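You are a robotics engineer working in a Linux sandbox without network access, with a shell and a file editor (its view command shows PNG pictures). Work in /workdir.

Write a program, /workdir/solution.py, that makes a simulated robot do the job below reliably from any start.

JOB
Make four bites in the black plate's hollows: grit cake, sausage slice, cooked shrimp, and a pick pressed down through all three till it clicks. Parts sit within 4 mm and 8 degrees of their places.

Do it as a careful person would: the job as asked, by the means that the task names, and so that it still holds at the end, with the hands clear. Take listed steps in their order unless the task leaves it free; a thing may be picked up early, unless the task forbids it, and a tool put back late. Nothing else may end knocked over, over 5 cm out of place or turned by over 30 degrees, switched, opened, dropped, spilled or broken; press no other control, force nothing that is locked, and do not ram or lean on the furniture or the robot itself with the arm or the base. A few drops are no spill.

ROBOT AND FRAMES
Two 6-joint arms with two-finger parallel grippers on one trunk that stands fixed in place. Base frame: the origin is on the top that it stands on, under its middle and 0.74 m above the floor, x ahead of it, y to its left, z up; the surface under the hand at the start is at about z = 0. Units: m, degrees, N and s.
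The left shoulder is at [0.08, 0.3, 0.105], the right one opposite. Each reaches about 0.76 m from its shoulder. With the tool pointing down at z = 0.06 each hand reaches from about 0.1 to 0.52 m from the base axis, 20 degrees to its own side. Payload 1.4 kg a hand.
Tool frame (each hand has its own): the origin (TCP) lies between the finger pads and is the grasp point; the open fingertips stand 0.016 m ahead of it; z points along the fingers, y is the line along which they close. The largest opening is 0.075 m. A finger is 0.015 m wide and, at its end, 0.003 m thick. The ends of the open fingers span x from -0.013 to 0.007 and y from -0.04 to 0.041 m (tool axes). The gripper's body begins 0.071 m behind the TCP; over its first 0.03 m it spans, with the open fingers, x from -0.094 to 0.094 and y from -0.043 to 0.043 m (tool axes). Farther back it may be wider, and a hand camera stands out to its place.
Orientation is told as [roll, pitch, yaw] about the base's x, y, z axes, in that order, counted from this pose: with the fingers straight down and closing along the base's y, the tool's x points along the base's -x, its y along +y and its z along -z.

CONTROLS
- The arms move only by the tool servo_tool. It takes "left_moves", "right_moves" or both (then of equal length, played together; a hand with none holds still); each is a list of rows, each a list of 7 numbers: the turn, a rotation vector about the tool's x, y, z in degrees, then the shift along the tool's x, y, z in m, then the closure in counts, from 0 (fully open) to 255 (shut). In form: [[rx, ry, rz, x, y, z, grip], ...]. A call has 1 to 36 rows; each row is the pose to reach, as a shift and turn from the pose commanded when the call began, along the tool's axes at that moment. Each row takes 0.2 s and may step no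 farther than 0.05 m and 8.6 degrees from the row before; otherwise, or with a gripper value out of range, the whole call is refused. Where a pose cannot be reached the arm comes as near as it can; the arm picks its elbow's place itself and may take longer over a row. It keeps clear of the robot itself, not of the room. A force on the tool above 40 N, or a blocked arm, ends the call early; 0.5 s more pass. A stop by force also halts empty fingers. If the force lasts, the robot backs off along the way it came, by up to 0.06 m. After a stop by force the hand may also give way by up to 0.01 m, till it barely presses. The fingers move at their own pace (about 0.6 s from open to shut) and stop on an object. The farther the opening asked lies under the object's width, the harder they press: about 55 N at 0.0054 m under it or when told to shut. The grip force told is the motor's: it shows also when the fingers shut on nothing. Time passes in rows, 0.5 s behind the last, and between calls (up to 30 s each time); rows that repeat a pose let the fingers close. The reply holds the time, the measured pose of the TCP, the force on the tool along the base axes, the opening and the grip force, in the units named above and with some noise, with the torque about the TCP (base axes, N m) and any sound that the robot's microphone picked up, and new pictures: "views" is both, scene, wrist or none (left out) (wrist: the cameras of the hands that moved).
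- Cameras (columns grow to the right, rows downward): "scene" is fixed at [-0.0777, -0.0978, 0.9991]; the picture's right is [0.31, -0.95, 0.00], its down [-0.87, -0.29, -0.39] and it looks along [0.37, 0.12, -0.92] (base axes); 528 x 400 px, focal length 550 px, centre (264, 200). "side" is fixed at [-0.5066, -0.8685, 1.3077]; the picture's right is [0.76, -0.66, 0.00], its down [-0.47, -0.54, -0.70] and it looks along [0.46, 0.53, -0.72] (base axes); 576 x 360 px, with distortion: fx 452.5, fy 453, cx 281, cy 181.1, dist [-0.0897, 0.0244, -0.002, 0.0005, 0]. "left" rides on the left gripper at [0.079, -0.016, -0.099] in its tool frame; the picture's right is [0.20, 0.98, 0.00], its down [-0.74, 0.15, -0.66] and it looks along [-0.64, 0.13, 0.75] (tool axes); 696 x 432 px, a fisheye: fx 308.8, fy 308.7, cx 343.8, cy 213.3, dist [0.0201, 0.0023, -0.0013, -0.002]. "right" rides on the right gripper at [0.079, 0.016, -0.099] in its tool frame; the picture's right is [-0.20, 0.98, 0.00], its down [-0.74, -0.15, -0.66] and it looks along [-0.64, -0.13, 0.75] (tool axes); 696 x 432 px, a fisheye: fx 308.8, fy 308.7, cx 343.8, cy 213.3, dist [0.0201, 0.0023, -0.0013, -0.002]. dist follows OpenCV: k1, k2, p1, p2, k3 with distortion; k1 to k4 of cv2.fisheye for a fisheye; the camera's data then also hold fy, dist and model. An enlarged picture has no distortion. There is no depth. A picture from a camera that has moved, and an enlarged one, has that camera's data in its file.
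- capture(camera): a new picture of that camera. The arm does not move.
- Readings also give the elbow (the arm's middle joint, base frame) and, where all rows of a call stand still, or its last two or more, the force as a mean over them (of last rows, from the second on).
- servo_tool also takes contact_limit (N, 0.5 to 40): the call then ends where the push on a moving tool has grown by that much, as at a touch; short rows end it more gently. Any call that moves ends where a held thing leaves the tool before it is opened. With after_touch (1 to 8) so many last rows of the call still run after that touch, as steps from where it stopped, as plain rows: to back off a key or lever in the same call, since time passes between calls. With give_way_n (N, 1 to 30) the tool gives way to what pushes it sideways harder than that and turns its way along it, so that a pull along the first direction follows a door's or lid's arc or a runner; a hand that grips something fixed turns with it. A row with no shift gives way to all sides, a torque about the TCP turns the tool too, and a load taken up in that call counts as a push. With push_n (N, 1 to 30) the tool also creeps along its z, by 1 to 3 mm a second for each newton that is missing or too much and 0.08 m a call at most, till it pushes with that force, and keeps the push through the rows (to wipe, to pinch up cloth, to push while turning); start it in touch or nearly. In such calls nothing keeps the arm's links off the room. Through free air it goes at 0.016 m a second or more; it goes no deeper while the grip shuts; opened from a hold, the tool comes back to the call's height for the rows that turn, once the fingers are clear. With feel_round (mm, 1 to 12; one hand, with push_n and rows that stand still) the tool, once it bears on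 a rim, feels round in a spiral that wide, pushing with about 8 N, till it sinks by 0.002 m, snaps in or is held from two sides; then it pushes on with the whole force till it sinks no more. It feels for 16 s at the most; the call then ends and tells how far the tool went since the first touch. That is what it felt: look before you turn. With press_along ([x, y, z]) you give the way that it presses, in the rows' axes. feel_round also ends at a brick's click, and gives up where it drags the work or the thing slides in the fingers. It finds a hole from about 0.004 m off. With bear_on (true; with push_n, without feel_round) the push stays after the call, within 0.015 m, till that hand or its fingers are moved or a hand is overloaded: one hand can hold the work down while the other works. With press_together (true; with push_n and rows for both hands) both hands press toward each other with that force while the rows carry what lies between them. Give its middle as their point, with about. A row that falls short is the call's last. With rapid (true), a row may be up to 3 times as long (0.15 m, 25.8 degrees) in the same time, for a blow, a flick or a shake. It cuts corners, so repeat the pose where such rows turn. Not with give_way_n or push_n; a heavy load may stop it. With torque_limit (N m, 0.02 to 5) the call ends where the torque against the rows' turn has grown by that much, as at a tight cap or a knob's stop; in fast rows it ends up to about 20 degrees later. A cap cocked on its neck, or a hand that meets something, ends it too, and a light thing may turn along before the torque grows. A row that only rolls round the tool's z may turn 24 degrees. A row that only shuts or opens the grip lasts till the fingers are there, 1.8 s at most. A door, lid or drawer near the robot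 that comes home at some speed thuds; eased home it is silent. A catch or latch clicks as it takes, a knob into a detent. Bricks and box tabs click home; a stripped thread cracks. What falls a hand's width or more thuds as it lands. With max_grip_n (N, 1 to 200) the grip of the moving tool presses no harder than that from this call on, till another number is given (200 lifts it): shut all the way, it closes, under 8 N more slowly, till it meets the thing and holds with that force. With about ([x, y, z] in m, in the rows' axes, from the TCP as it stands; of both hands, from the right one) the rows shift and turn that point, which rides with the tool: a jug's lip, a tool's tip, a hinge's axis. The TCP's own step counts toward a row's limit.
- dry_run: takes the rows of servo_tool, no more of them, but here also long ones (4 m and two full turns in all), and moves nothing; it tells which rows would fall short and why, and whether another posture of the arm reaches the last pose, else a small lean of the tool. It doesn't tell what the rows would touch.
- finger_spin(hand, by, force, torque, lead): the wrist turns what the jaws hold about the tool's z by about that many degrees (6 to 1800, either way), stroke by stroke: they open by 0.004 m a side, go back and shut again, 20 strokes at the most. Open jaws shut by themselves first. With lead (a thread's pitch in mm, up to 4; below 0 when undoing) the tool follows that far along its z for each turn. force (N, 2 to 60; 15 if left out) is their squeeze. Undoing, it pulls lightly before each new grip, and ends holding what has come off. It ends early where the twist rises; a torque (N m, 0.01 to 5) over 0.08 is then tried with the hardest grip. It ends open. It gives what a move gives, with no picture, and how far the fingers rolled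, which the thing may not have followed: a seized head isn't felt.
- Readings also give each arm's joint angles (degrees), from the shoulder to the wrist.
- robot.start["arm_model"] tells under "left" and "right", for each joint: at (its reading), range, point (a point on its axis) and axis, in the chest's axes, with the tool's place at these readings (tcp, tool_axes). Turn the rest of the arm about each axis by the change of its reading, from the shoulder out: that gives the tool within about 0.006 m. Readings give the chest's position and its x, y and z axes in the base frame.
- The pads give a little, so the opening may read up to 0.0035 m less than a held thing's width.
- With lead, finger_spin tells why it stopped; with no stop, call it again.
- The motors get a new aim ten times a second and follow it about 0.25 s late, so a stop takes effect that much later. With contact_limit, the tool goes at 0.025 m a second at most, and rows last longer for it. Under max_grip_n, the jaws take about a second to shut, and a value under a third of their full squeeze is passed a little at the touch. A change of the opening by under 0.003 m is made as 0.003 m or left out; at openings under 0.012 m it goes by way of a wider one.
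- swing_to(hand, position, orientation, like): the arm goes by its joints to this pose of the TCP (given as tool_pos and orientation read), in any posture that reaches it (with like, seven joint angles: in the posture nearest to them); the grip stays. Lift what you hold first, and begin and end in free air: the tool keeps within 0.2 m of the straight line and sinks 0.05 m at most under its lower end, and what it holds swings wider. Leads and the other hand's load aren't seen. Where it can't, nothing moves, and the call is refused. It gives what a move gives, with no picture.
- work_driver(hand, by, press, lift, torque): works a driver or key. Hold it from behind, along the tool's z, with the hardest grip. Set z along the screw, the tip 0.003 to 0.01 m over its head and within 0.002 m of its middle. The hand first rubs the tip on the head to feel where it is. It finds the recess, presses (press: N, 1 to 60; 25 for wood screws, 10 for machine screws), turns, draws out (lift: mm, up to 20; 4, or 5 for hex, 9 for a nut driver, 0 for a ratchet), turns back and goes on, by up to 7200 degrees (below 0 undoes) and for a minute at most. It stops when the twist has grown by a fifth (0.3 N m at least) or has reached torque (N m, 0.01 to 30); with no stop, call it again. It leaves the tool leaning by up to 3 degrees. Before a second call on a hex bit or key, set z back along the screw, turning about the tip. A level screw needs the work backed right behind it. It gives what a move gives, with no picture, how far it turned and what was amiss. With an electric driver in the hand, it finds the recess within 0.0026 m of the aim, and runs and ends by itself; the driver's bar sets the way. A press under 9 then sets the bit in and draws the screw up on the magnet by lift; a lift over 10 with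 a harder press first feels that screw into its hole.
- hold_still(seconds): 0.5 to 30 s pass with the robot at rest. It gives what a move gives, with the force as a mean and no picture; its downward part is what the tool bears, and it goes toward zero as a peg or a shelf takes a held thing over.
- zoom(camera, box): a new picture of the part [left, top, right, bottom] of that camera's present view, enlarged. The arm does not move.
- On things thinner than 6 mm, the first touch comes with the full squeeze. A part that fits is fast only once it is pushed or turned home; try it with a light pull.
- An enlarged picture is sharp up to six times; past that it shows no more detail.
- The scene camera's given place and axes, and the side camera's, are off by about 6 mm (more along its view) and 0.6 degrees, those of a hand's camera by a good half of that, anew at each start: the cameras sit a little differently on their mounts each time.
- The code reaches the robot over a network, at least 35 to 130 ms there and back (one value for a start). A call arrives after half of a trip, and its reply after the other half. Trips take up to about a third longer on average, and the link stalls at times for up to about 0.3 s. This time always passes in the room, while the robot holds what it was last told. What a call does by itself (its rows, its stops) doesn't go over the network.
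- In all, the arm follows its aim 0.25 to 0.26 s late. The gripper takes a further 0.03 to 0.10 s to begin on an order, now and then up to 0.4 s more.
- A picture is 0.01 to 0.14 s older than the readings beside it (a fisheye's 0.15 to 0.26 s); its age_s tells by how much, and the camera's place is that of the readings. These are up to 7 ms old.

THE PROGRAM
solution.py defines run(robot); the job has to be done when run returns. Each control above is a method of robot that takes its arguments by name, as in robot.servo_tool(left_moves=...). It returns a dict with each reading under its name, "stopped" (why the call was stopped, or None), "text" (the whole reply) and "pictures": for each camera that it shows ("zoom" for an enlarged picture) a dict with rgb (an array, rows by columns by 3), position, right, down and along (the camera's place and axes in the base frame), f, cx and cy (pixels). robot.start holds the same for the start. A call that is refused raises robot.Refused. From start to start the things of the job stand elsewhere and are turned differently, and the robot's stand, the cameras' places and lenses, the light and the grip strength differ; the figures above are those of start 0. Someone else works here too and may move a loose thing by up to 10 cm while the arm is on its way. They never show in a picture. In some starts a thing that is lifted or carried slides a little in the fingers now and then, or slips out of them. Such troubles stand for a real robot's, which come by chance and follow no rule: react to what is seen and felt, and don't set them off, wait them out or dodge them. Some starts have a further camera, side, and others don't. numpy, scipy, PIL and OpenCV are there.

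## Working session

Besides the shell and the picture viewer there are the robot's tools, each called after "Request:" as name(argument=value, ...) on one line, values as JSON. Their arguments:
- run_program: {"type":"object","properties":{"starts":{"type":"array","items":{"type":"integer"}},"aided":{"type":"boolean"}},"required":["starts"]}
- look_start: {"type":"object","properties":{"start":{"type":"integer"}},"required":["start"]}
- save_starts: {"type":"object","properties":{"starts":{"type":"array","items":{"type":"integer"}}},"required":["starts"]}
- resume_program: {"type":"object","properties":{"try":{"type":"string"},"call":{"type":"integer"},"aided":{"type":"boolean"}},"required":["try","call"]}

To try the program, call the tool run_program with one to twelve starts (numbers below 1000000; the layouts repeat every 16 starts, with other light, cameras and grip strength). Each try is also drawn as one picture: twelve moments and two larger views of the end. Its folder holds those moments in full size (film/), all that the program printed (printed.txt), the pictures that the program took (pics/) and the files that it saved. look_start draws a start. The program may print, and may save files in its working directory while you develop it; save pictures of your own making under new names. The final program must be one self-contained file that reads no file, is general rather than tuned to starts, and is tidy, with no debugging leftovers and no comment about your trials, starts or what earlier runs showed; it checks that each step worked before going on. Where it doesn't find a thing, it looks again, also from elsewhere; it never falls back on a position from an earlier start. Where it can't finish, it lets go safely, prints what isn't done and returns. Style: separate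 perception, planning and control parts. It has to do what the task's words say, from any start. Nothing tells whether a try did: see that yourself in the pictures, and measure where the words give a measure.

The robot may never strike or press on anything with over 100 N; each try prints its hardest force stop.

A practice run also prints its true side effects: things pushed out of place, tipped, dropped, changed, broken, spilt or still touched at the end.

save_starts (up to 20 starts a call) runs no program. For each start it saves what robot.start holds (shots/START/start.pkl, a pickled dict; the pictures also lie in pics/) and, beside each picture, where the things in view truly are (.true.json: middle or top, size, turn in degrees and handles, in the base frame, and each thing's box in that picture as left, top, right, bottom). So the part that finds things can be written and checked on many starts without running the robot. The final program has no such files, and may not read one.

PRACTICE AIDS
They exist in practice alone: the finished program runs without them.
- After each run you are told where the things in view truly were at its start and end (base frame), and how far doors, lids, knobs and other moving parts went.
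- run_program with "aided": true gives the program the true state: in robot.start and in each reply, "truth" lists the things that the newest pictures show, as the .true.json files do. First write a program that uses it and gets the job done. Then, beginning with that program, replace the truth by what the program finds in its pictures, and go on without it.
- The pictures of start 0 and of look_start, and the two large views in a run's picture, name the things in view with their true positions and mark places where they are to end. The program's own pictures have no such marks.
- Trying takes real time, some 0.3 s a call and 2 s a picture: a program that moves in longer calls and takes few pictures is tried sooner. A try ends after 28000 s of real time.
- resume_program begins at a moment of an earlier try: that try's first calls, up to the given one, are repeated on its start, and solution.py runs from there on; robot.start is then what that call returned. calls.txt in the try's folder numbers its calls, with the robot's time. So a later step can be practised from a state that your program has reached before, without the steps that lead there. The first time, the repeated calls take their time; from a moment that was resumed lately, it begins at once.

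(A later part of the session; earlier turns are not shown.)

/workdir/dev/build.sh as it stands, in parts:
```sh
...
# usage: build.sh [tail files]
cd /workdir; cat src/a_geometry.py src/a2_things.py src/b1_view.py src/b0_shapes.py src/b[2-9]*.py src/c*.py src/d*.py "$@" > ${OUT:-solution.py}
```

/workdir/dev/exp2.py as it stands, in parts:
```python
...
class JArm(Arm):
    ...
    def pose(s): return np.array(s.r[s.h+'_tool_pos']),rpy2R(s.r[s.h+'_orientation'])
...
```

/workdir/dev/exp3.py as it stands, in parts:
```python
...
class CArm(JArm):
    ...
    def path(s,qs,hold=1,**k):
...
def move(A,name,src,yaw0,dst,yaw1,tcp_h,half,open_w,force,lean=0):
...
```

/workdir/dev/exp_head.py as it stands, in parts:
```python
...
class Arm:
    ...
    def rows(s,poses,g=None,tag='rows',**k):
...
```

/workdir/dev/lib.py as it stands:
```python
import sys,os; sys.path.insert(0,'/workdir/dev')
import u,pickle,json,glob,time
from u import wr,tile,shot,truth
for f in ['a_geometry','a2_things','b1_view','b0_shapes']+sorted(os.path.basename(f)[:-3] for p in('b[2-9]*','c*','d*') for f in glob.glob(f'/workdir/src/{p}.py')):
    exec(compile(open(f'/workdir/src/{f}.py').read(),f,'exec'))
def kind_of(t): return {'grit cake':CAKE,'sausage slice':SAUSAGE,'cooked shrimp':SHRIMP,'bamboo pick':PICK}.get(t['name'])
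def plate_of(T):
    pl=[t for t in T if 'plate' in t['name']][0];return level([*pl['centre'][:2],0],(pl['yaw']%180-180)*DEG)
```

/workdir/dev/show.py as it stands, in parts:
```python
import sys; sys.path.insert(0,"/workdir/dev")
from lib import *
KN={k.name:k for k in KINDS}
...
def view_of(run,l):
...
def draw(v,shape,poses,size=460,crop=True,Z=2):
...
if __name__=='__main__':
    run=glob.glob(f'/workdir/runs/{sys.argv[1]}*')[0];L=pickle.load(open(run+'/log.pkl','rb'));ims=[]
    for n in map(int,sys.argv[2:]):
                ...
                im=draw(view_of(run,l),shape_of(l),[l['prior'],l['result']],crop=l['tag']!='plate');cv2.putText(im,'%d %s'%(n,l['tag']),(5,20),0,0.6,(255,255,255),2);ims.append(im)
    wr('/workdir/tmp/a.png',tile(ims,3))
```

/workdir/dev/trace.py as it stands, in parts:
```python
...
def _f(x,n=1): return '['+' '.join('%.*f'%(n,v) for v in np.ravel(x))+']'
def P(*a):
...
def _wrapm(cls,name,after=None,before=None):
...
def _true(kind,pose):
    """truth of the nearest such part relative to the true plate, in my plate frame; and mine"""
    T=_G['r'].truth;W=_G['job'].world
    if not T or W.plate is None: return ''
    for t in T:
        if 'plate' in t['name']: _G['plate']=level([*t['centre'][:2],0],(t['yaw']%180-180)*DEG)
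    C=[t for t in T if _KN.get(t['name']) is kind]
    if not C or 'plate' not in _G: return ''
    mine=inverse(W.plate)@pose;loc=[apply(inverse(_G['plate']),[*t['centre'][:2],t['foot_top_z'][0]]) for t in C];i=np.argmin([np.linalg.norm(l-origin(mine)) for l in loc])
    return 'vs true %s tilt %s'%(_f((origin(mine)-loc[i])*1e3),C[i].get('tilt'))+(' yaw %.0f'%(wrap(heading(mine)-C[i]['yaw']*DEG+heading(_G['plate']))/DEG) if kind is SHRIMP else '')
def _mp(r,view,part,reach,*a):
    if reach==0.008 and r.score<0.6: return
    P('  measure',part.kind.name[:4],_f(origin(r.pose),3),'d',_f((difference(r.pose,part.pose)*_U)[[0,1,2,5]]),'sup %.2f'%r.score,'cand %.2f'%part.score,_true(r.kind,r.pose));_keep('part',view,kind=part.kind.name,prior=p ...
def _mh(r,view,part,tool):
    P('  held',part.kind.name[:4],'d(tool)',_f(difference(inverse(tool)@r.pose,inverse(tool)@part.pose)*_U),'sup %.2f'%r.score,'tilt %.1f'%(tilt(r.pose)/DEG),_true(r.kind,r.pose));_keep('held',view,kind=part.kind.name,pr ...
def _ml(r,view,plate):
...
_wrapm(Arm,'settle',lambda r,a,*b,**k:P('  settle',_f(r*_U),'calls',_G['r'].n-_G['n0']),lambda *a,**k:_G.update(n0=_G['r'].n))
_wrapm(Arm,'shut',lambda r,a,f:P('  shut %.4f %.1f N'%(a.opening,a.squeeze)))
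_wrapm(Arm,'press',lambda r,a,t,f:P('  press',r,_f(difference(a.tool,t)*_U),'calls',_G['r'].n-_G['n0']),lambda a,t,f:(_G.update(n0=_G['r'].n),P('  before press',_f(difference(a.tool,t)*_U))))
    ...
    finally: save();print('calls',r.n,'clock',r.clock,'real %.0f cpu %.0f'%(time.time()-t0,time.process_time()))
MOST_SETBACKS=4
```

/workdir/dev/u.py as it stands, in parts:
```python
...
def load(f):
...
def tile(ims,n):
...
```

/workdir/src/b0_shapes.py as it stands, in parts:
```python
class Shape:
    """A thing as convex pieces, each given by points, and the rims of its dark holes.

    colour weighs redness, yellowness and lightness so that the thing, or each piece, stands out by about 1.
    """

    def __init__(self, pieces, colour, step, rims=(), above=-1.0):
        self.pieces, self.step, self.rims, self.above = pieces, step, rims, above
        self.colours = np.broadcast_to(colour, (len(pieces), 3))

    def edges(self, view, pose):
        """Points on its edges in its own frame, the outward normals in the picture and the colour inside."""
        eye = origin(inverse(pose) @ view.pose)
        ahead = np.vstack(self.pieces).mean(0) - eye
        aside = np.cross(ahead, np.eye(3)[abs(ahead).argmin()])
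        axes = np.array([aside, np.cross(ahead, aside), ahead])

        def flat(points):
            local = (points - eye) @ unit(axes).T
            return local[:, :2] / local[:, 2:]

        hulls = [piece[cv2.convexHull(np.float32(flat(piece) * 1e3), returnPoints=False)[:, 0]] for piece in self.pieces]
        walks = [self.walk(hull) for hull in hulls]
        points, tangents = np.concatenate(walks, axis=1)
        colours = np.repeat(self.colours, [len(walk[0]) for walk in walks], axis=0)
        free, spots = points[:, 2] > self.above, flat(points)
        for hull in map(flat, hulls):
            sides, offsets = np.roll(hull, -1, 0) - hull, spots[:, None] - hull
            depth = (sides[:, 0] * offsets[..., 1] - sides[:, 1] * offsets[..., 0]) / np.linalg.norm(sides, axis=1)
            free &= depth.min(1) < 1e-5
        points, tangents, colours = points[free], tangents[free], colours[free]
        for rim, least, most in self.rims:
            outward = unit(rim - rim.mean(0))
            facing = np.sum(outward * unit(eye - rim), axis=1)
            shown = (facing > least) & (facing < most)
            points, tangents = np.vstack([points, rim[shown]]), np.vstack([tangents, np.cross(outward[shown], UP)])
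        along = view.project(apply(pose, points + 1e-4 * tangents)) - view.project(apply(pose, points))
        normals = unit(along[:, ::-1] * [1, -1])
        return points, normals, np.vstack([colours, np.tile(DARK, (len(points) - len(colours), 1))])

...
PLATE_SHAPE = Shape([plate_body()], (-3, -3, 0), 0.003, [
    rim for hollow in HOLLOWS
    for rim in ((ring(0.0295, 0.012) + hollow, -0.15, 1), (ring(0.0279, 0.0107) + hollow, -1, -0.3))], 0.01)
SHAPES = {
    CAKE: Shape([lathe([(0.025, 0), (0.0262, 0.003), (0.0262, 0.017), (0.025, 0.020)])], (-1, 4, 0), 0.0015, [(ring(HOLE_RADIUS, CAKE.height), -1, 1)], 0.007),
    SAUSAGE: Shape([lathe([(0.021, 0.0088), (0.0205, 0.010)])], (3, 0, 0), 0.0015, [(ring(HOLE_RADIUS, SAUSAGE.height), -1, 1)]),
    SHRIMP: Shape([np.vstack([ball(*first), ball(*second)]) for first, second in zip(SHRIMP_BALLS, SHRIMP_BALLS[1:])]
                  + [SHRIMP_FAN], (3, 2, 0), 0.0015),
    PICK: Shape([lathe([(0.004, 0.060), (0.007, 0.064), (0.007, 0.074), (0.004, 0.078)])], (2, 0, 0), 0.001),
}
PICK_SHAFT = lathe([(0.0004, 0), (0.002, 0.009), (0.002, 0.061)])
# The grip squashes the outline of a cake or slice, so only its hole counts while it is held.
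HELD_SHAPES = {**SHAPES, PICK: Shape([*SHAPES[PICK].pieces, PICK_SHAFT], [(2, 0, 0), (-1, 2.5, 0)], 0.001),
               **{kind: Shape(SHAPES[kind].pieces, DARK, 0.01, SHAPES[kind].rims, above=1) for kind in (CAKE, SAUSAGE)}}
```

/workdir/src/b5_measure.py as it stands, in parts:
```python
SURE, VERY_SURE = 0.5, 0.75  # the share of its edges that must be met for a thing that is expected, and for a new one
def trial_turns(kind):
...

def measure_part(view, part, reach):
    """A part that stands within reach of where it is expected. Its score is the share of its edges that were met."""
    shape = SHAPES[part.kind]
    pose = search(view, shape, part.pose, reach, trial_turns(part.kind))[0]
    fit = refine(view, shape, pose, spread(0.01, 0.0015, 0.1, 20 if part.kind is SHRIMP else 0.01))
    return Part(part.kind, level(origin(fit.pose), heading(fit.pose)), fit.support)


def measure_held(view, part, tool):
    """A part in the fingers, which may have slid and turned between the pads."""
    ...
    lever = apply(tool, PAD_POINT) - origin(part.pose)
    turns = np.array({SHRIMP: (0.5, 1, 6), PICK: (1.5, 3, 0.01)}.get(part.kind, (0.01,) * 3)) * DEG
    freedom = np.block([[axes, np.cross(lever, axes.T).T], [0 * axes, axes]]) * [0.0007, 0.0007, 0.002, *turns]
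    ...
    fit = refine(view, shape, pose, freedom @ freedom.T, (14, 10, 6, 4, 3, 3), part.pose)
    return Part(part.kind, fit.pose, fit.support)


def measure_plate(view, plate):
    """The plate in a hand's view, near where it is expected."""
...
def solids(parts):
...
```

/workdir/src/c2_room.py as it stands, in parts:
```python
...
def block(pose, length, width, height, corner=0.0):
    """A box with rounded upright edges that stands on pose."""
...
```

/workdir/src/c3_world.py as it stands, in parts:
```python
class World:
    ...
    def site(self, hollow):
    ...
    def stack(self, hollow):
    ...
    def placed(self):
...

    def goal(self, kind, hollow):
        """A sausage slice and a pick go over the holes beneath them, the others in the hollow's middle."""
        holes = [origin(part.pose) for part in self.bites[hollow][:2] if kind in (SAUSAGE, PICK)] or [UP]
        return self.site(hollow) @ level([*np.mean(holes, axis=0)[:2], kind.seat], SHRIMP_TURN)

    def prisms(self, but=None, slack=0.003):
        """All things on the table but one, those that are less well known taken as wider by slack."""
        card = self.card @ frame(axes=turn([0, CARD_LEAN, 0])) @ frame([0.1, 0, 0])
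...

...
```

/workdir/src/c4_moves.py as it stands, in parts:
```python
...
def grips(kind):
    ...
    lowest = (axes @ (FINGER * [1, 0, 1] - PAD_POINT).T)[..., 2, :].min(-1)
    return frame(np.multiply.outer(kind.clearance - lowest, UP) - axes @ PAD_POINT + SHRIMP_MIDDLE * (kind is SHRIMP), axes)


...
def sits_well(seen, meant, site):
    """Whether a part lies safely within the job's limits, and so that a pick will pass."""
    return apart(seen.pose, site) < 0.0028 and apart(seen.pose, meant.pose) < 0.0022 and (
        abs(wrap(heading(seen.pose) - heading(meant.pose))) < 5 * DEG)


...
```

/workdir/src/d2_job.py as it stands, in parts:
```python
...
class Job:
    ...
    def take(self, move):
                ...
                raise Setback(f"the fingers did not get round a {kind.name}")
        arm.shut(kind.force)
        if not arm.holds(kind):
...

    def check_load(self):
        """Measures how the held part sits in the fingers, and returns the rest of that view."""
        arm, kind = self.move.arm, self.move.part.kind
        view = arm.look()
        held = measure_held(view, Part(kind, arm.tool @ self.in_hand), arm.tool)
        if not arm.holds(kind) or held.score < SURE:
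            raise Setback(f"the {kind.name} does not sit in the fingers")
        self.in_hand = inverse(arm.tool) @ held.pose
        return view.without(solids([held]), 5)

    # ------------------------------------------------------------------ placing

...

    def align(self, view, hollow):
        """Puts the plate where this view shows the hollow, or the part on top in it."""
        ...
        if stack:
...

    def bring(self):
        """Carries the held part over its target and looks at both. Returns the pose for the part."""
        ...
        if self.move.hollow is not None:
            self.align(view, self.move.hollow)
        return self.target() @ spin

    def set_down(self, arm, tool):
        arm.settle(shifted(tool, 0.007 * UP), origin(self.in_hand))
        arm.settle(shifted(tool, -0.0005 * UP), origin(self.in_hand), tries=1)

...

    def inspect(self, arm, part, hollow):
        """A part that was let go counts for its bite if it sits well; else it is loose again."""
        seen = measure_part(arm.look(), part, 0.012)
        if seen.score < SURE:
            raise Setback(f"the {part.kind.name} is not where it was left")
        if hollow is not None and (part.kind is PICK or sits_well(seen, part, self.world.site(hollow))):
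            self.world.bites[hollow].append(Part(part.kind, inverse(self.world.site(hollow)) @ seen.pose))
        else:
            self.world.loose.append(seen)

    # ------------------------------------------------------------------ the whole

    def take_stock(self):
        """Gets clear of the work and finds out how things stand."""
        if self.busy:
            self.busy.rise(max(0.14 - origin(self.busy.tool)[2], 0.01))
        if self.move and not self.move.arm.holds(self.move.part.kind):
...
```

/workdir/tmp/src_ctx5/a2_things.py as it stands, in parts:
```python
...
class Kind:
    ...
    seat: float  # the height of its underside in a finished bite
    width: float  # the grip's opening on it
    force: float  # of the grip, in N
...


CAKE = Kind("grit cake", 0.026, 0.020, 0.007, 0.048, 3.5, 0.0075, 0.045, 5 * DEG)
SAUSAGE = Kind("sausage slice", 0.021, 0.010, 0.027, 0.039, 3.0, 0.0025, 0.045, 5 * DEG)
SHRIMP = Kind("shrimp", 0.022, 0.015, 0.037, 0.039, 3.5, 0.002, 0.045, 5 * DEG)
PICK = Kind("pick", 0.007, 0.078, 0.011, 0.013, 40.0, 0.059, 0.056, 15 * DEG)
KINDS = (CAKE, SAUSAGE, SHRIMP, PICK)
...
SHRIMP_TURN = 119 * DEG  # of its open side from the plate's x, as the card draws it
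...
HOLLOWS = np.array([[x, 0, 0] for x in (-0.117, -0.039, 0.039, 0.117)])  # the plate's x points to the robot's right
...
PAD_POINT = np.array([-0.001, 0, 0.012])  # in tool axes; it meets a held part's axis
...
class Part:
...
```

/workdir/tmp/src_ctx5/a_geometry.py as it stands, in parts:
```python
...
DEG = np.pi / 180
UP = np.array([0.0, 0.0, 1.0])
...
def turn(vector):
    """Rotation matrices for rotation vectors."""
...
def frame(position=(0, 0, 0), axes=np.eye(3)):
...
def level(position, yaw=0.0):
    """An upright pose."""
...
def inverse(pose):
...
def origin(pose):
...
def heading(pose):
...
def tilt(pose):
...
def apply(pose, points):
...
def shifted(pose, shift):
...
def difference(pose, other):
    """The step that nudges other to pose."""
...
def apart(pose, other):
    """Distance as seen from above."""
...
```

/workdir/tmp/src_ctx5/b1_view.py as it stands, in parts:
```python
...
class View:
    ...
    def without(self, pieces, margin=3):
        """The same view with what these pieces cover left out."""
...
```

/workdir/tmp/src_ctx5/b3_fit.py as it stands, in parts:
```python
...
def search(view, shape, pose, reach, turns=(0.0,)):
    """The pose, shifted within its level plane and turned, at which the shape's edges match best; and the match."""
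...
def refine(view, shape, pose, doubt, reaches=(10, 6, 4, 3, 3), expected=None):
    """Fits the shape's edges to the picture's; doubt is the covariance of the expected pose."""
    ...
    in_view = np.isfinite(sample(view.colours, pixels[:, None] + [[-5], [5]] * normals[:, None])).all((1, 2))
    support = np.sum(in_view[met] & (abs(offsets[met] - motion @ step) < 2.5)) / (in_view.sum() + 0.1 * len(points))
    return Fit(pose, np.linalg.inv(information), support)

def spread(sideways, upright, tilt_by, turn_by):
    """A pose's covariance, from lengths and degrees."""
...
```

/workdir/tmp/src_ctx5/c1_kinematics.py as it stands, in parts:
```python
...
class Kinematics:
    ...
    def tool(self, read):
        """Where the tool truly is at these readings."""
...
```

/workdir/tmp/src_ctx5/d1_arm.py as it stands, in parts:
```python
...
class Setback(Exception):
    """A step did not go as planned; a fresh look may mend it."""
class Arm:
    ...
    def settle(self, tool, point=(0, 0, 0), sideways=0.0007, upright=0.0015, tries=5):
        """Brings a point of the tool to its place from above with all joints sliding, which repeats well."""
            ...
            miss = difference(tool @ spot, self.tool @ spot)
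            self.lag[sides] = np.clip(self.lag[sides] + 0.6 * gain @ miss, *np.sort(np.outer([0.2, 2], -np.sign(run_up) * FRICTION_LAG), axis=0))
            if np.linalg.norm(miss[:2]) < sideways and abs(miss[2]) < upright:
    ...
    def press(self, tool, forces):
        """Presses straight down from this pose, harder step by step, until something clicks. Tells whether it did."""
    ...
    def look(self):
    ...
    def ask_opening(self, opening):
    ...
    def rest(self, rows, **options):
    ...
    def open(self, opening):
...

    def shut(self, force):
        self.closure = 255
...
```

View /workdir/runs/022_start0/film/07_362s.png

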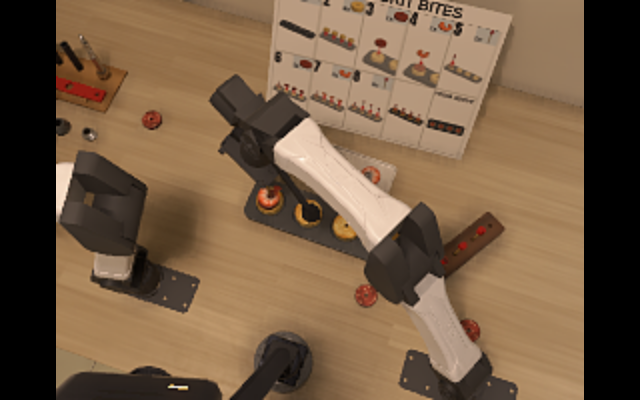

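```bash
cd /workdir && cat > tmp/rel1.py <<'E'
import sys; sys.path.insert(0,"/workdir/dev")
from show import *
run=glob.glob(f'/workdir/runs/{sys.argv[1]}*')[0];L=pickle.load(open(run+'/log.pkl','rb'));U=np.array([1e3,1e3,1e3,1/DEG,1/DEG,1/DEG])
plate=[l for l in L if l['tag']=='plate'][0]['result'];rows=[];ims=[]
for l in L:
    if l['tag']!='part' or l['reach']!=0.012: continue
    v=view_of(run,l);k=KN[l['kind']]
    T=l['truth'];tp=plate_of(T) if any('plate' in t['name'] for t in T) else tp
    parts=[]
    for t in T:
        kk=kind_of(t)
        if kk is None: continue
        loc=apply(inverse(tp),[*t['centre'][:2],t['foot_top_z'][0]])
        if abs(loc[0])<0.16 and abs(loc[1])<0.05: parts.append(Part(kk,plate@level(loc,SHRIMP_TURN)))
    parts.append(Part(k,l['result']))
    vv=v.without(solids(parts),10)
    f=measure_plate(vv,plate)
    p2=level(origin(f.pose),heading(f.pose))
    prior=shifted(l['result'],(origin(p2)[2]+k.seat-origin(l['result'])[2])*UP)
    r=refine(v,SHAPES[k],prior,spread(0.01,0.0002,0.1,20 if k is SHRIMP else 0.01))
    loc=origin(inverse(p2)@r.pose);h=abs(HOLLOWS[:,0]-loc[0]).argmin()
    rows.append((h,KINDS.index(k),l['n'],'plate d',(difference(f.pose,plate)*U)[[0,1,2,5]].round(1),'sd',(np.sqrt(np.diag(f.covariance))*U)[[0,1,2,5]].round(2),round(f.support,2),'part',((loc-HOLLOWS[h])*1e3).round(1),round(r.support,2)))
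    if l['n'] in(124,140,157,204,336,425): ims.append(draw(vv,PLATE_SHAPE,[plate,f.pose],crop=False))
for r in sorted(rows,key=lambda r:r[:3]): print(*r)
wr('tmp/a.png',tile(ims,3))
E
OMP_NUM_THREADS=1 python tmp/rel1.py 022
```

```text
0 0 140 plate d [-1.   0.4 -0.5 -0. ] sd [0.13 0.1  0.4  0.09] 0.69 part [-1.  -0.6  7.2] 0.91
0 0 151 plate d [ 0.2 -0.9  0.2  0. ] sd [0.36 0.13 0.51 0.12] 0.68 part [-1.6 -1.3  7. ] 0.88
0 1 157 plate d [ 0.3 -0.2  0.1  0.1] sd [0.34 0.13 0.47 0.11] 0.72 part [-1.9 -3.4 27. ] 0.8
0 1 166 plate d [-0.1  0.4  0.   0. ] sd [0.22 0.1  0.31 0.16] 0.68 part [-1.7 -3.4 27. ] 0.88
0 1 185 plate d [-0.  -0.2 -0.1 -0. ] sd [0.27 0.12 0.32 0.2 ] 0.66 part [-1.6 -3.5 27. ] 0.81
0 2 175 plate d [-0.3  0.5  0.1  0. ] sd [0.19 0.11 0.3  0.13] 0.73 part [-0.4 -2.9 37.1] 0.71
0 2 193 plate d [0.4 0.1 0.1 0.1] sd [0.25 0.12 0.32 0.18] 0.66 part [ 0.8  0.  37.1] 0.79
0 2 204 plate d [-0.8 -0.5 -0.7  0.1] sd [0.48 0.26 0.54 0.22] 0.6 part [ 1.  -0.1 37.1] 0.72
0 3 223 plate d [-1.  -0.5 -0.5  0.1] sd [0.49 0.41 0.64 0.2 ] 0.61 part [-0.1 -2.4 11. ] 0.91
1 0 104 plate d [-0.1 -0.2 -0.5 -0. ] sd [0.18 0.14 0.25 0.07] 0.75 part [1.2 0.9 7.1] 0.9
1 0 273 plate d [-0.6 -0.5 -1.1  0. ] sd [0.07 0.14 0.28 0.05] 0.77 part [1.5 1.2 7.1] 0.89
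1 0 290 plate d [ 0.1 -0.2  0.1 -0.1] sd [0.42 0.18 0.48 0.32] 0.41 part [1.  0.8 7. ] 0.87
1 1 280 plate d [-0.3 -0.7 -0.8 -0. ] sd [0.06 0.14 0.24 0.05] 0.81 part [ 3.1  2.6 27. ] 0.79
1 1 296 plate d [ 0.5  0.   0.1 -0. ] sd [0.29 0.17 0.43 0.16] 0.62 part [ 0.2 -1.  27. ] 0.83
1 1 306 plate d [0.5 0.4 0.2 0. ] sd [0.34 0.2  0.47 0.13] 0.61 part [ 0.5 -1.  27. ] 0.83
1 2 314 plate d [ 0.2  0.1  0.1 -0. ] sd [0.25 0.19 0.38 0.12] 0.61 part [ 1.2  0.6 37.1] 0.72
1 2 379 plate d [-0.2 -0.4 -0.4  0. ] sd [0.26 0.29 0.47 0.14] 0.58 part [ 1.5 -0.2 37.1] 0.64
1 3 393 plate d [-0.3 -0.3 -0.3  0. ] sd [0.4  0.43 0.61 0.15] 0.59 part [ 1.7 -1.  11. ] 0.91
2 0 86 plate d [-0.  -0.3 -0.3 -0.1] sd [0.18 0.14 0.28 0.08] 0.81 part [0.9 0.3 7.1] 0.91
2 0 251 plate d [ 0.1  0.1  0.  -0. ] sd [0.16 0.18 0.29 0.12] 0.6 part [0.8 0.2 7. ] 0.88
2 1 258 plate d [ 0.2  0.1 -0.2 -0. ] sd [0.15 0.16 0.27 0.09] 0.69 part [-0.1 -0.2 27. ] 0.87
2 1 361 plate d [-0.4 -0.1 -0.3  0.2] sd [0.6  0.24 0.99 0.09] 0.67 part [ 0.2 -0.  27. ] 0.77
2 2 369 plate d [-0.2 -0.   0.1  0.1] sd [0.76 0.27 1.26 0.09] 0.68 part [ 1.5  0.4 37.1] 0.75
2 2 402 plate d [-0.6  0.2 -0.1  0.1] sd [0.29 0.37 0.51 0.11] 0.63 part [ 1.4  0.1 37.1] 0.75
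2 3 416 plate d [-0.3 -0.1 -0.5  0.1] sd [0.34 0.4  0.58 0.12] 0.61 part [ 1.4 -1.4 11. ] 0.91
3 0 124 plate d [ 0.1 -0.2 -0.4 -0.1] sd [0.44 0.53 0.47 0.18] 0.64 part [0.4 0.9 7.1] 0.86
3 0 232 plate d [-0.3  0.2 -0.6  0.1] sd [0.26 0.33 0.44 0.1 ] 0.53 part [1.9 0.8 7. ] 0.85
3 1 240 plate d [ 0.6  0.2 -0.8 -0.2] sd [0.35 0.32 0.46 0.16] 0.61 part [ 2.2 -0.2 26.9] 0.87
3 1 326 plate d [-0.1 -0.2 -0.1  0. ] sd [0.26 0.13 0.31 0.17] 0.64 part [ 1.9 -0.5 27. ] 0.82
3 1 345 plate d [ 0.8 -0.4 -0.2 -0.1] sd [0.32 0.14 0.38 0.21] 0.63 part [ 2.1 -0.4 27. ] 0.83
3 2 336 plate d [ 0.5  0.1 -0.1 -0.1] sd [0.3  0.14 0.33 0.22] 0.62 part [ 4.1 -3.2 37.1] 0.75
3 2 351 plate d [ 0.3  0.2 -0.3 -0. ] sd [0.28 0.13 0.34 0.17] 0.63 part [ 3.2  0.6 37.1] 0.66
3 2 425 plate d [-0.1 -0.  -0.4 -0. ] sd [0.5  0.4  0.76 0.14] 0.56 part [ 3.2  0.3 37.1] 0.69
3 3 438 plate d [-0.3 -0.5  0.1  0. ] sd [0.93 0.55 1.46 0.14] 0.56 part [ 2. -1. 11.] 0.91
```

View /workdir/tmp/a.png

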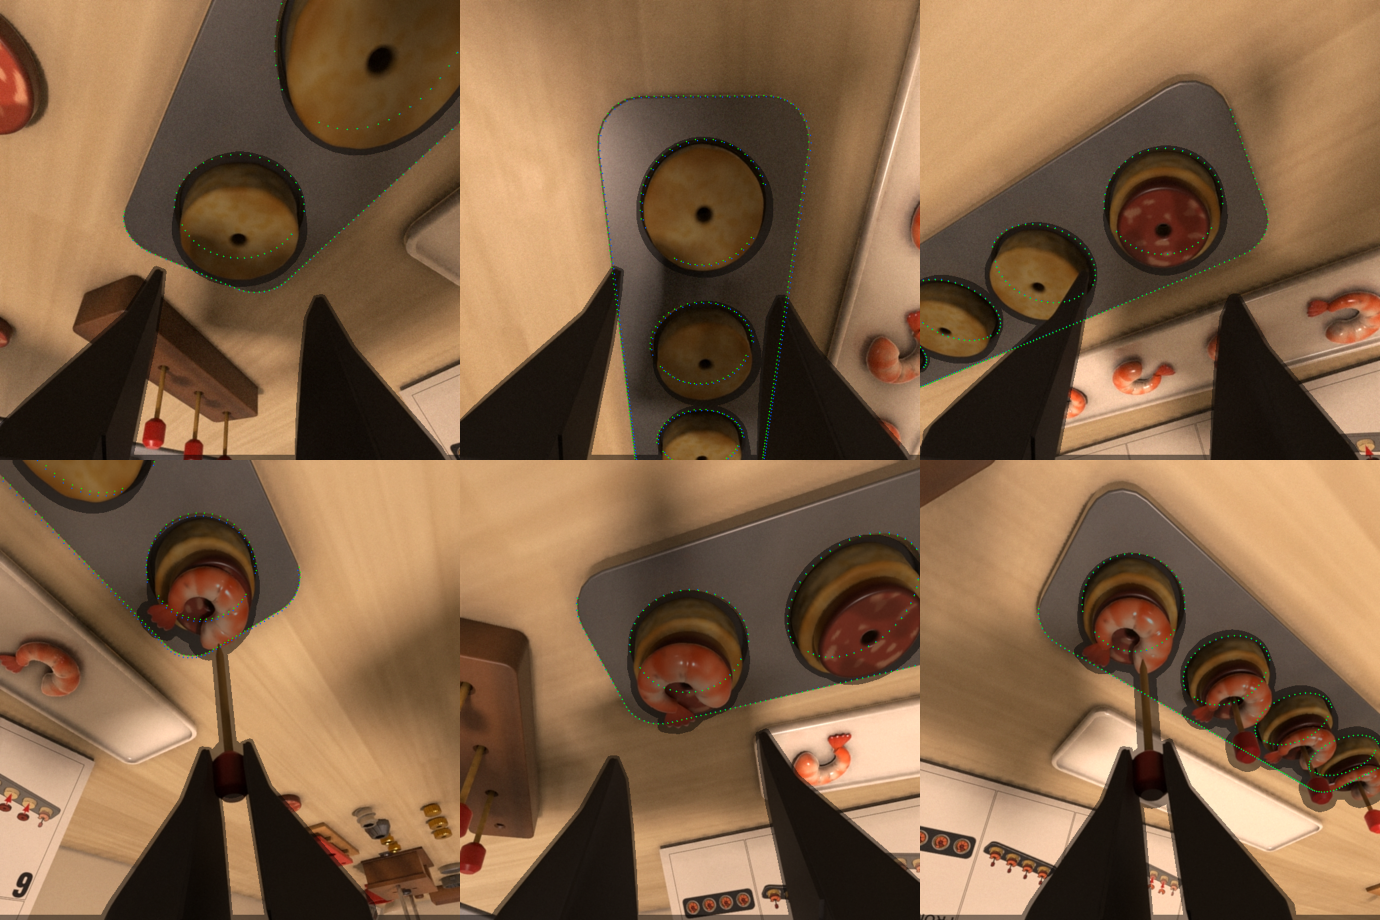

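```bash
cd /workdir && cat > tmp/pk2.py <<'E'
import sys; sys.path.insert(0,"/workdir/dev")
from show import *
run=glob.glob(f'/workdir/runs/022*')[0];L=pickle.load(open(run+'/log.pkl','rb'));ims=[]
for l in L:
    if l['kind' if 'kind' in l else 'tag']=='pick' and l['n'] in (196,202,204,371,377,400,423,425,438):
        v=view_of(run,l);v.hidden[:]=0;v.rgb=255*(v.rgb/255)**0.6
        ims.append(draw(v,SHAPES[PICK],[l['prior']],Z=5,size=400))
wr('tmp/a.png',tile(ims,3))
E
OMP_NUM_THREADS=1 python tmp/pk2.py
```

```text
(no output)
```

View /workdir/tmp/a.png

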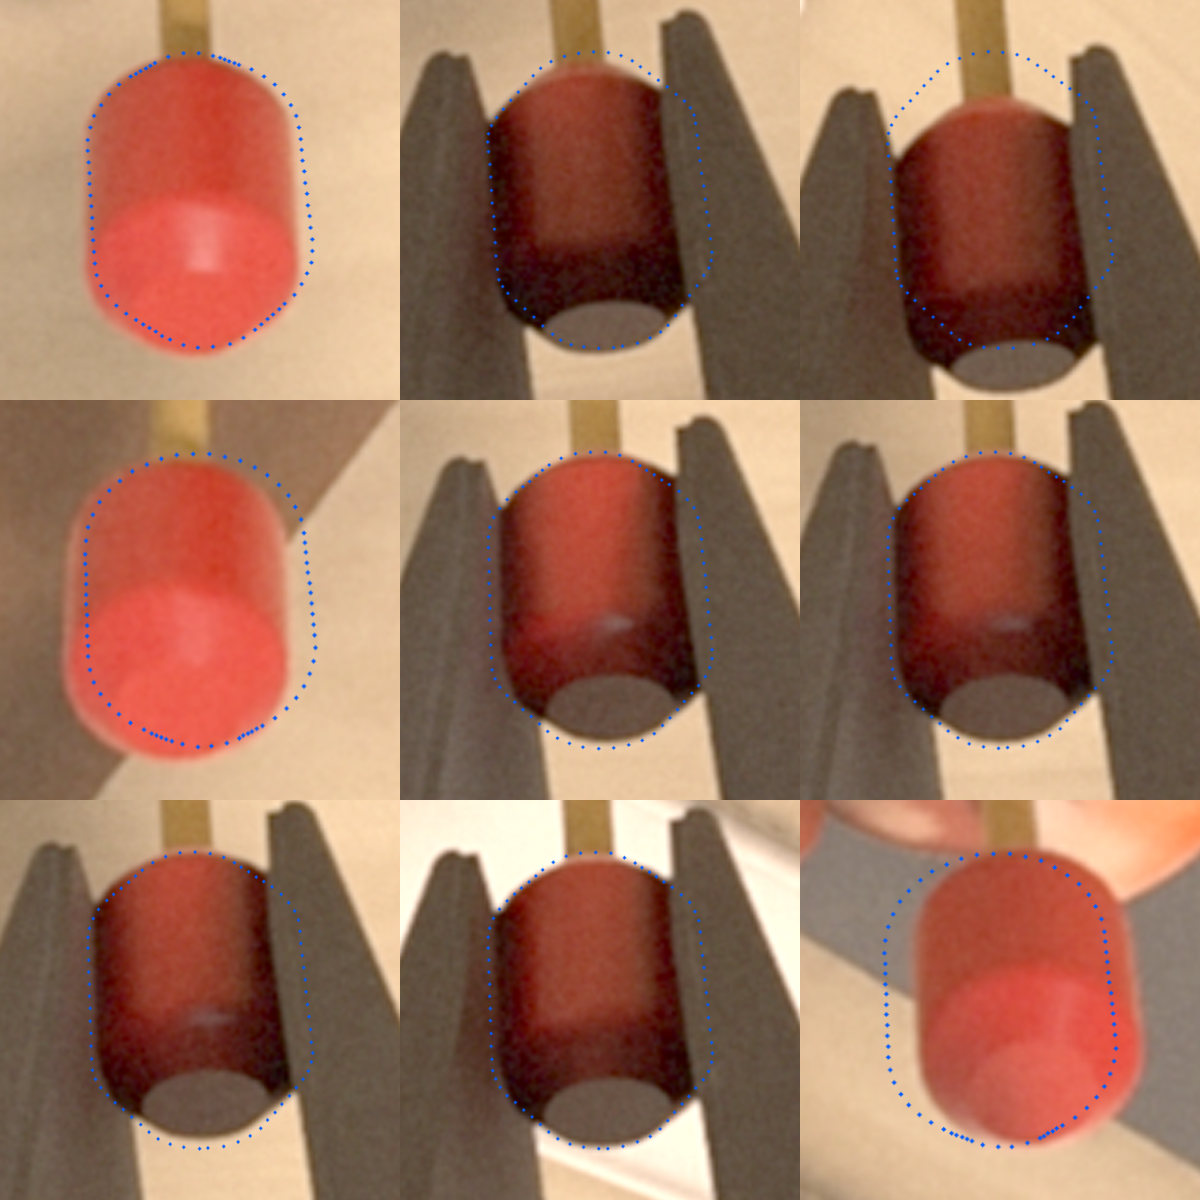

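```bash
cd /workdir && python - <<'E'
def sub(f,a,b,n=1):
    s=open(f).read(); assert a in s,(f,a); open(f,'w').write(s.replace(a,b,n))
f='src/b0_shapes.py'
sub(f,'''so that the thing, or each piece, stands out by about 1.
''','''so that the thing, or each piece, stands out by about 1.
    Only the part of the outline within the span of heights is looked for.
''')
sub(f,'rims=(), above=-1.0):','rims=(), span=(-1, 1)):')
sub(f,'self.rims, self.above = pieces, step, rims, above','self.rims, self.span = pieces, step, rims, span')
sub(f,'free, spots = points[:, 2] > self.above, flat(points)','free, spots = (points[:, 2] > self.span[0]) & (points[:, 2] < self.span[1]), flat(points)')
sub(f,'-1, -0.3))], 0.01)','-1, -0.3))], (0.01, 1))')
sub(f,'-1, 1)], 0.007),','-1, 1)]),')
sub(f,'(-1, 2.5, 0)], 0.001),','(-1, 2.5, 0)], 0.001, span=(-1, 0.067)),')
sub(f,'rims, above=1)','rims, (0, 0))')
E
cat > tmp/pk3.py <<'E'
import sys; sys.path.insert(0,"/workdir/dev")
from show import *
run=glob.glob(f'/workdir/runs/022*')[0];L=pickle.load(open(run+'/log.pkl','rb'));ims=[];U=np.array([1e3,1e3,1e3,1/DEG,1/DEG,1/DEG])
def mh(view,part,tool):
    shape, across, upward = HELD_SHAPES[part.kind], tool[:3, 1], part.pose[:3, 2]
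    axes = np.column_stack([np.cross(across, upward), across, upward])
    lever = apply(tool, PAD_POINT) - origin(part.pose)
    turns = np.array((1.5, 4, 0.01)) * DEG
    freedom = np.block([[axes, np.cross(lever, axes.T).T], [0 * axes, axes]]) * [0.0007, 0.0007, 0.002, *turns]
    fits=[refine(view, shape, shifted(part.pose,-s*upward), freedom @ freedom.T, (24,16, 10, 6, 4, 3, 3), part.pose) for s in (0,0.004,0.008)]
    return max(fits,key=lambda f:f.support),[round(f.support,2) for f in fits]
for l in L:
    if l['tag']=='held' and l['kind']=='pick' and l['n'] in(202,204,377,400,425):
        v=view_of(run,l);T=l['tool']
        f,s=mh(v,Part(PICK,l['prior']),T);print(l['n'],(difference(inverse(T)@f.pose,inverse(T)@l['prior'])*U).round(1),s,'tilt %.1f'%(tilt(f.pose)/DEG))
        ims.append(draw(v,HELD_SHAPES[PICK],[l['prior'],f.pose]))
        out=[]
        for up,tl,sd in ((0.004,0,0),(0.008,0,0),(0,5,0),(0,-5,0),(0,10,0),(0,-10,0),(0.005,5,0),(0.005,-5,0),(0,0,4)):
            pv=frame(apply(T,PAD_POINT));p=shifted(pv@frame(axes=turn(T[:3,1]*tl*DEG+np.cross(T[:3,1],UP)*sd*DEG))@inverse(pv)@f.pose,up*UP)
            g,_=mh(v,Part(PICK,p),T);out.append('%.1f(%.2f)'%(apart(g.pose,f.pose)*1e3,g.support))
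        print('   ',*out)
wr('tmp/a.png',tile(ims,3))
for col in [(3,2,0),(2,2,1),(2,1,2),(1,1,2),(1,2,2),(2,0,2),(2,-1,2)]:
    S=Shape(SHAPES[SHRIMP].pieces,col,0.0015);o=[]
    for l in L:
        if l['tag']=='part' and l['kind']=='shrimp' and l['n'] in(175,193,314,336,351,369):
            v=view_of(run,l);p=shifted(l['result'],(0.037-origin(l['result'])[2])*UP);r=refine(v,S,p,spread(0.01,0.0015,0.1,20));o.append('%.1f(%.2f)'%(origin(r.pose)[2]*1e3,r.support))
    print(col,*o)
E
OMP_NUM_THREADS=1 python tmp/pk3.py
```

```text
202 [ 1.3  0.1 -1.1 -0.4  1.7  0.2] [np.float64(0.9), np.float64(0.9), np.float64(0.9)] tilt 1.6
    0.2(0.90) 4.8(0.78) 0.0(0.90) 0.2(0.90) 0.0(0.90) 0.4(0.90) 0.7(0.90) 0.2(0.90) 0.1(0.90)
204 [ 1.1  0.3 -3.9 -0.3  2.4  0.1] [np.float64(0.9), np.float64(0.9), np.float64(0.9)] tilt 2.3
    0.4(0.90) 4.8(0.78) 0.2(0.90) 0.0(0.90) 0.2(0.90) 0.4(0.90) 0.9(0.90) 0.0(0.90) 0.2(0.90)
377 [ 1.1  1.2  0.2 -0.8  1.1  0.2] [np.float64(0.9), np.float64(0.9), np.float64(0.9)] tilt 1.3
    0.2(0.89) 4.3(0.78) 0.0(0.90) 0.2(0.90) 0.0(0.90) 0.4(0.90) 3.2(0.79) 0.2(0.89) 0.1(0.90)
400 [ 0.6  1.2  0.4 -1.   0.6  0.3] [np.float64(0.89), np.float64(0.89), np.float64(0.89)] tilt 1.2
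    0.2(0.89) 4.3(0.77) 0.0(0.89) 0.3(0.89) 0.0(0.89) 0.5(0.90) 0.7(0.89) 0.2(0.89) 0.1(0.89)
425 [-0.2 -0.1  0.3  0.1 -0.  -0. ] [np.float64(0.9), np.float64(0.9), np.float64(0.9)] tilt 0.4
    0.2(0.90) 4.3(0.78) 0.1(0.90) 0.3(0.90) 0.1(0.90) 0.6(0.90) 0.7(0.90) 0.3(0.90) 0.1(0.90)
(3, 2, 0) 40.0(0.73) 39.4(0.77) 38.6(0.71) 38.4(0.75) 38.8(0.67) 39.2(0.75)
(2, 2, 1) 39.7(0.75) 39.3(0.77) 38.5(0.67) 38.4(0.74) 38.8(0.71) 39.6(0.73)
(2, 1, 2) 39.6(0.84) 39.3(0.82) 38.6(0.79) 38.6(0.81) 38.7(0.80) 39.3(0.76)
(1, 1, 2) 39.7(0.84) 39.2(0.77) 38.6(0.77) 38.6(0.79) 38.6(0.78) 39.4(0.73)
(1, 2, 2) 39.5(0.83) 39.3(0.78) 38.6(0.76) 38.6(0.77) 38.7(0.78) 39.4(0.72)
(2, 0, 2) 39.8(0.86) 39.2(0.82) 38.6(0.80) 38.6(0.81) 38.7(0.81) 39.3(0.80)
(2, -1, 2) 39.9(0.87) 39.2(0.81) 38.5(0.82) 38.6(0.81) 38.7(0.81) 39.3(0.79)
```

```bash
cd /workdir && python - <<'E'
def sub(f,a,b,n=1):
    s=open(f).read(); assert a in s,(f,a); open(f,'w').write(s.replace(a,b,n))
def between(f,a,b,new):
    s=open(f).read();i=s.index(a);j=s.index(b,i) if b else len(s);open(f,'w').write(s[:i]+new+s[j:])
f='src/a2_things.py'
between(f,'    width: float','    clearance','''    width: float  # between the fingers
    pinch: float  # the opening that holds it, softly if it is food
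    force: float  # the grip's limit, in N
''')
between(f,'CAKE = Kind','KINDS =','''CAKE = Kind("grit cake", 0.026, 0.020, 0.007, 0.048, 0.0452, 4.0, 0.0075, 0.045, 5 * DEG)
SAUSAGE = Kind("sausage slice", 0.021, 0.010, 0.027, 0.039, 0.0396, 4.0, 0.0025, 0.045, 5 * DEG)
SHRIMP = Kind("shrimp", 0.022, 0.015, 0.037, 0.039, 0.0387, 4.0, 0.002, 0.045, 5 * DEG)
PICK = Kind("pick", 0.007, 0.078, 0.011, 0.013, 0.0, 40.0, 0.059, 0.056, 15 * DEG)
''')
sub('src/b3_fit.py','(in_view.sum() + 0.1 * len(points))','(in_view.sum() + min(0.1 * len(points), 12))')
f='src/b0_shapes.py'
sub(f,'PICK_SHAFT = ','SHRIMP_ON_SLICE = Shape(SHAPES[SHRIMP].pieces, (2, 0, 2), 0.0015)\nPICK_SHAFT = ')
f='src/b5_measure.py'
between(f,'def measure_part','def measure_held','''def measure_part(view, part, reach, height_doubt=0.0015):
    """A part that stands within reach of where it is expected. Its score is the share of its edges that were met."""
    shape = SHRIMP_ON_SLICE if part.kind is SHRIMP and origin(part.pose)[2] > 0.03 else SHAPES[part.kind]
    pose = search(view, shape, part.pose, reach, trial_turns(part.kind))[0]
    fit = refine(view, shape, pose, spread(0.01, height_doubt, 0.1, 20 if part.kind is SHRIMP else 0.01))
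    return Part(part.kind, level(origin(fit.pose), heading(fit.pose)), fit.support)


''')
between(f,'    turns = np.array({','    return Part(part.kind, fit.pose','''    turns = np.array({SHRIMP: (0.5, 1, 6), PICK: (1.5, 4, 0.01)}.get(part.kind, (0.01,) * 3)) * DEG
    freedom = np.block([[axes, np.cross(lever, axes.T).T], [0 * axes, axes]]) * [0.0007, 0.0007, 0.002, *turns]
    if part.kind is PICK:
        starts, reaches = shifted(part.pose, np.outer([0, -0.004, -0.008], upward)), (24, 16, 10, 6, 4, 3, 3)
    else:
        starts, reaches = [search(view, shape, part.pose, 0.01, trial_turns(part.kind))[0]], (10, 6, 4, 3, 3)
    fit = max((refine(view, shape, start, freedom @ freedom.T, reaches, part.pose) for start in starts), key=lambda fit: fit.support)
''')
f='src/d1_arm.py'
between(f,'    def shut',None,'''    def shut(self, kind):
        """Closes on a part; farther than its pinch only if that does not press."""
        for opening, rows in ((kind.pinch, 6), (kind.pinch, 3), (kind.pinch - 0.003, 4)):
            self.ask_opening(opening)
            self.rest(rows, max_grip_n=kind.force)
            if self.squeeze > 0.45 * kind.force:
                break

    def holds(self, kind):
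        return self.squeeze > 0.25 * kind.force and abs(self.opening - kind.width) < 0.2 * kind.width
''')
sub(f,'np.outer([0.2, 2], -np.sign','np.outer([-1, 3], -np.sign')
f='src/c3_world.py'
between(f,'    def goal','    def prisms','''    def goal(self, kind, hollow):
        """A pick goes over the holes beneath it; a slice half way between the cake's hole and the hollow's middle."""
        holes = [origin(part.pose) for part in self.bites[hollow][:2]]
        marks = {PICK: holes, SAUSAGE: [*holes[:1], UP]}.get(kind) or [UP]
        return self.site(hollow) @ level([*np.mean(marks, axis=0)[:2], kind.seat], SHRIMP_TURN)

''')
f='src/d2_job.py'
sub(f,'arm.shut(kind.force)','arm.shut(kind)')
between(f,'    def check_load','    # ------------------------------------------------------------------ placing','''    def check_load(self):
        """Measures how the held part sits in the fingers, and returns the rest of that view."""
        arm, kind = self.move.arm, self.move.part.kind
        view = arm.look()
        held = measure_held(view, Part(kind, arm.tool @ self.in_hand), arm.tool)
        if not arm.holds(kind) or held.score < 0.8 * SURE:
            raise Setback(f"the {kind.name} does not sit in the fingers")
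        self.in_hand = inverse(arm.tool) @ held.pose
        return view.without(solids([held]), 5)

''')
between(f,'    def align','    def bring','''    def align(self, view, *parts):
        """Puts the plate where a hand's view shows it; these parts may hide some of it."""
        world = self.world
        fit = measure_plate(view.without(solids([*parts, *world.loose, *world.placed()]), 8), world.plate)
        if fit.support < SURE or apart(fit.pose, world.plate) > 0.01:
            raise Setback("the plate is not where it was")
        world.plate = level(origin(fit.pose), heading(fit.pose))

    def check_bite(self, view, hollow):
        """The top part of a bite must still lie as it was left."""
        for part in self.world.stack(hollow)[-1:]:
            seen = measure_part(view, part, 0.012, 0.0002)
            if seen.score < SURE or apart(seen.pose, part.pose) > 0.003:
                self.world.bites[hollow].pop()
                raise Setback(f"the {part.kind.name} of bite {hollow + 1} has moved")

''')
sub(f,'''            self.align(view, self.move.hollow)
''','''            self.align(view)
            self.check_bite(view, self.move.hollow)
''')
sub(f,'arm.settle(shifted(tool, -0.0005 * UP), origin(self.in_hand), tries=1)','arm.settle(shifted(tool, 0.0006 * UP), origin(self.in_hand), 0.0009, 0.003, 3)')
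between(f,'    def inspect','    # ------------------------------------------------------------------ the whole','''    def inspect(self, arm, part, hollow):
        """A part that was let go counts for its bite if it sits well; else it is loose again."""
        world, view = self.world, arm.look()
        if hollow is not None:
            on_plate = inverse(world.plate) @ part.pose
            self.align(view, part)
            part.pose = world.plate @ on_plate
        seen = measure_part(view, part, 0.012, 0.0002)
        if seen.score < SURE:
            raise Setback(f"the {part.kind.name} is not where it was left")
        if hollow is not None and (part.kind is PICK or sits_well(seen, part, world.site(hollow))):
            world.bites[hollow].append(Part(part.kind, inverse(world.site(hollow)) @ seen.pose))
        else:
            world.loose.append(seen)

''')
sub('src/c4_moves.py','apart(seen.pose, site) < 0.0028 and apart(seen.pose, meant.pose) < 0.0022','apart(seen.pose, site) < 0.0025 and apart(seen.pose, meant.pose) < 0.002')
f='dev/trace.py'
sub(f,"def _mp(r,view,part,reach,*a):","def _mp(r,view,part,reach,*a,**k):")
sub(f,"_wrapm(Arm,'shut'","""def _fo(r,a,*b,**k):
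    if _G.get('settling'): _G['hist'].append((_f((a.aim-a.angles)/DEG,2),_f((b[0][-1]-a.angles)/DEG,2),_f(a.way,0),_f(_G['r'].last[a.name+'_ft_force'])))
_wrapm(Arm,'follow',_fo)
def _se(r,a,*b,**k):
    _G['settling']=False
    if len(_G['hist'])>3:
        P('     angles',_f(a.angles/DEG,0))
        for h in _G['hist']: P('     aim-read %s goal-read %s way %s F %s'%h)
_wrapm(Arm,'settle',_se,lambda *a,**k:_G.update(settling=True,hist=[]))
_wrapm(Arm,'shut'""")
sub(f,"'tilt %.1f'%(tilt(r.pose)/DEG),_true","'tilt %.1f'%(tilt(r.pose)/DEG),'grip %.1f'%max(a.squeeze for a in _G['job'].arms),_true")
sub(f,'MOST_SETBACKS=4','MOST_SETBACKS=6')
E
dev/build.sh dev/log.py dev/trace.py && python -c "import ast;ast.parse(open('solution.py').read())"
```

```text
(no output)
```

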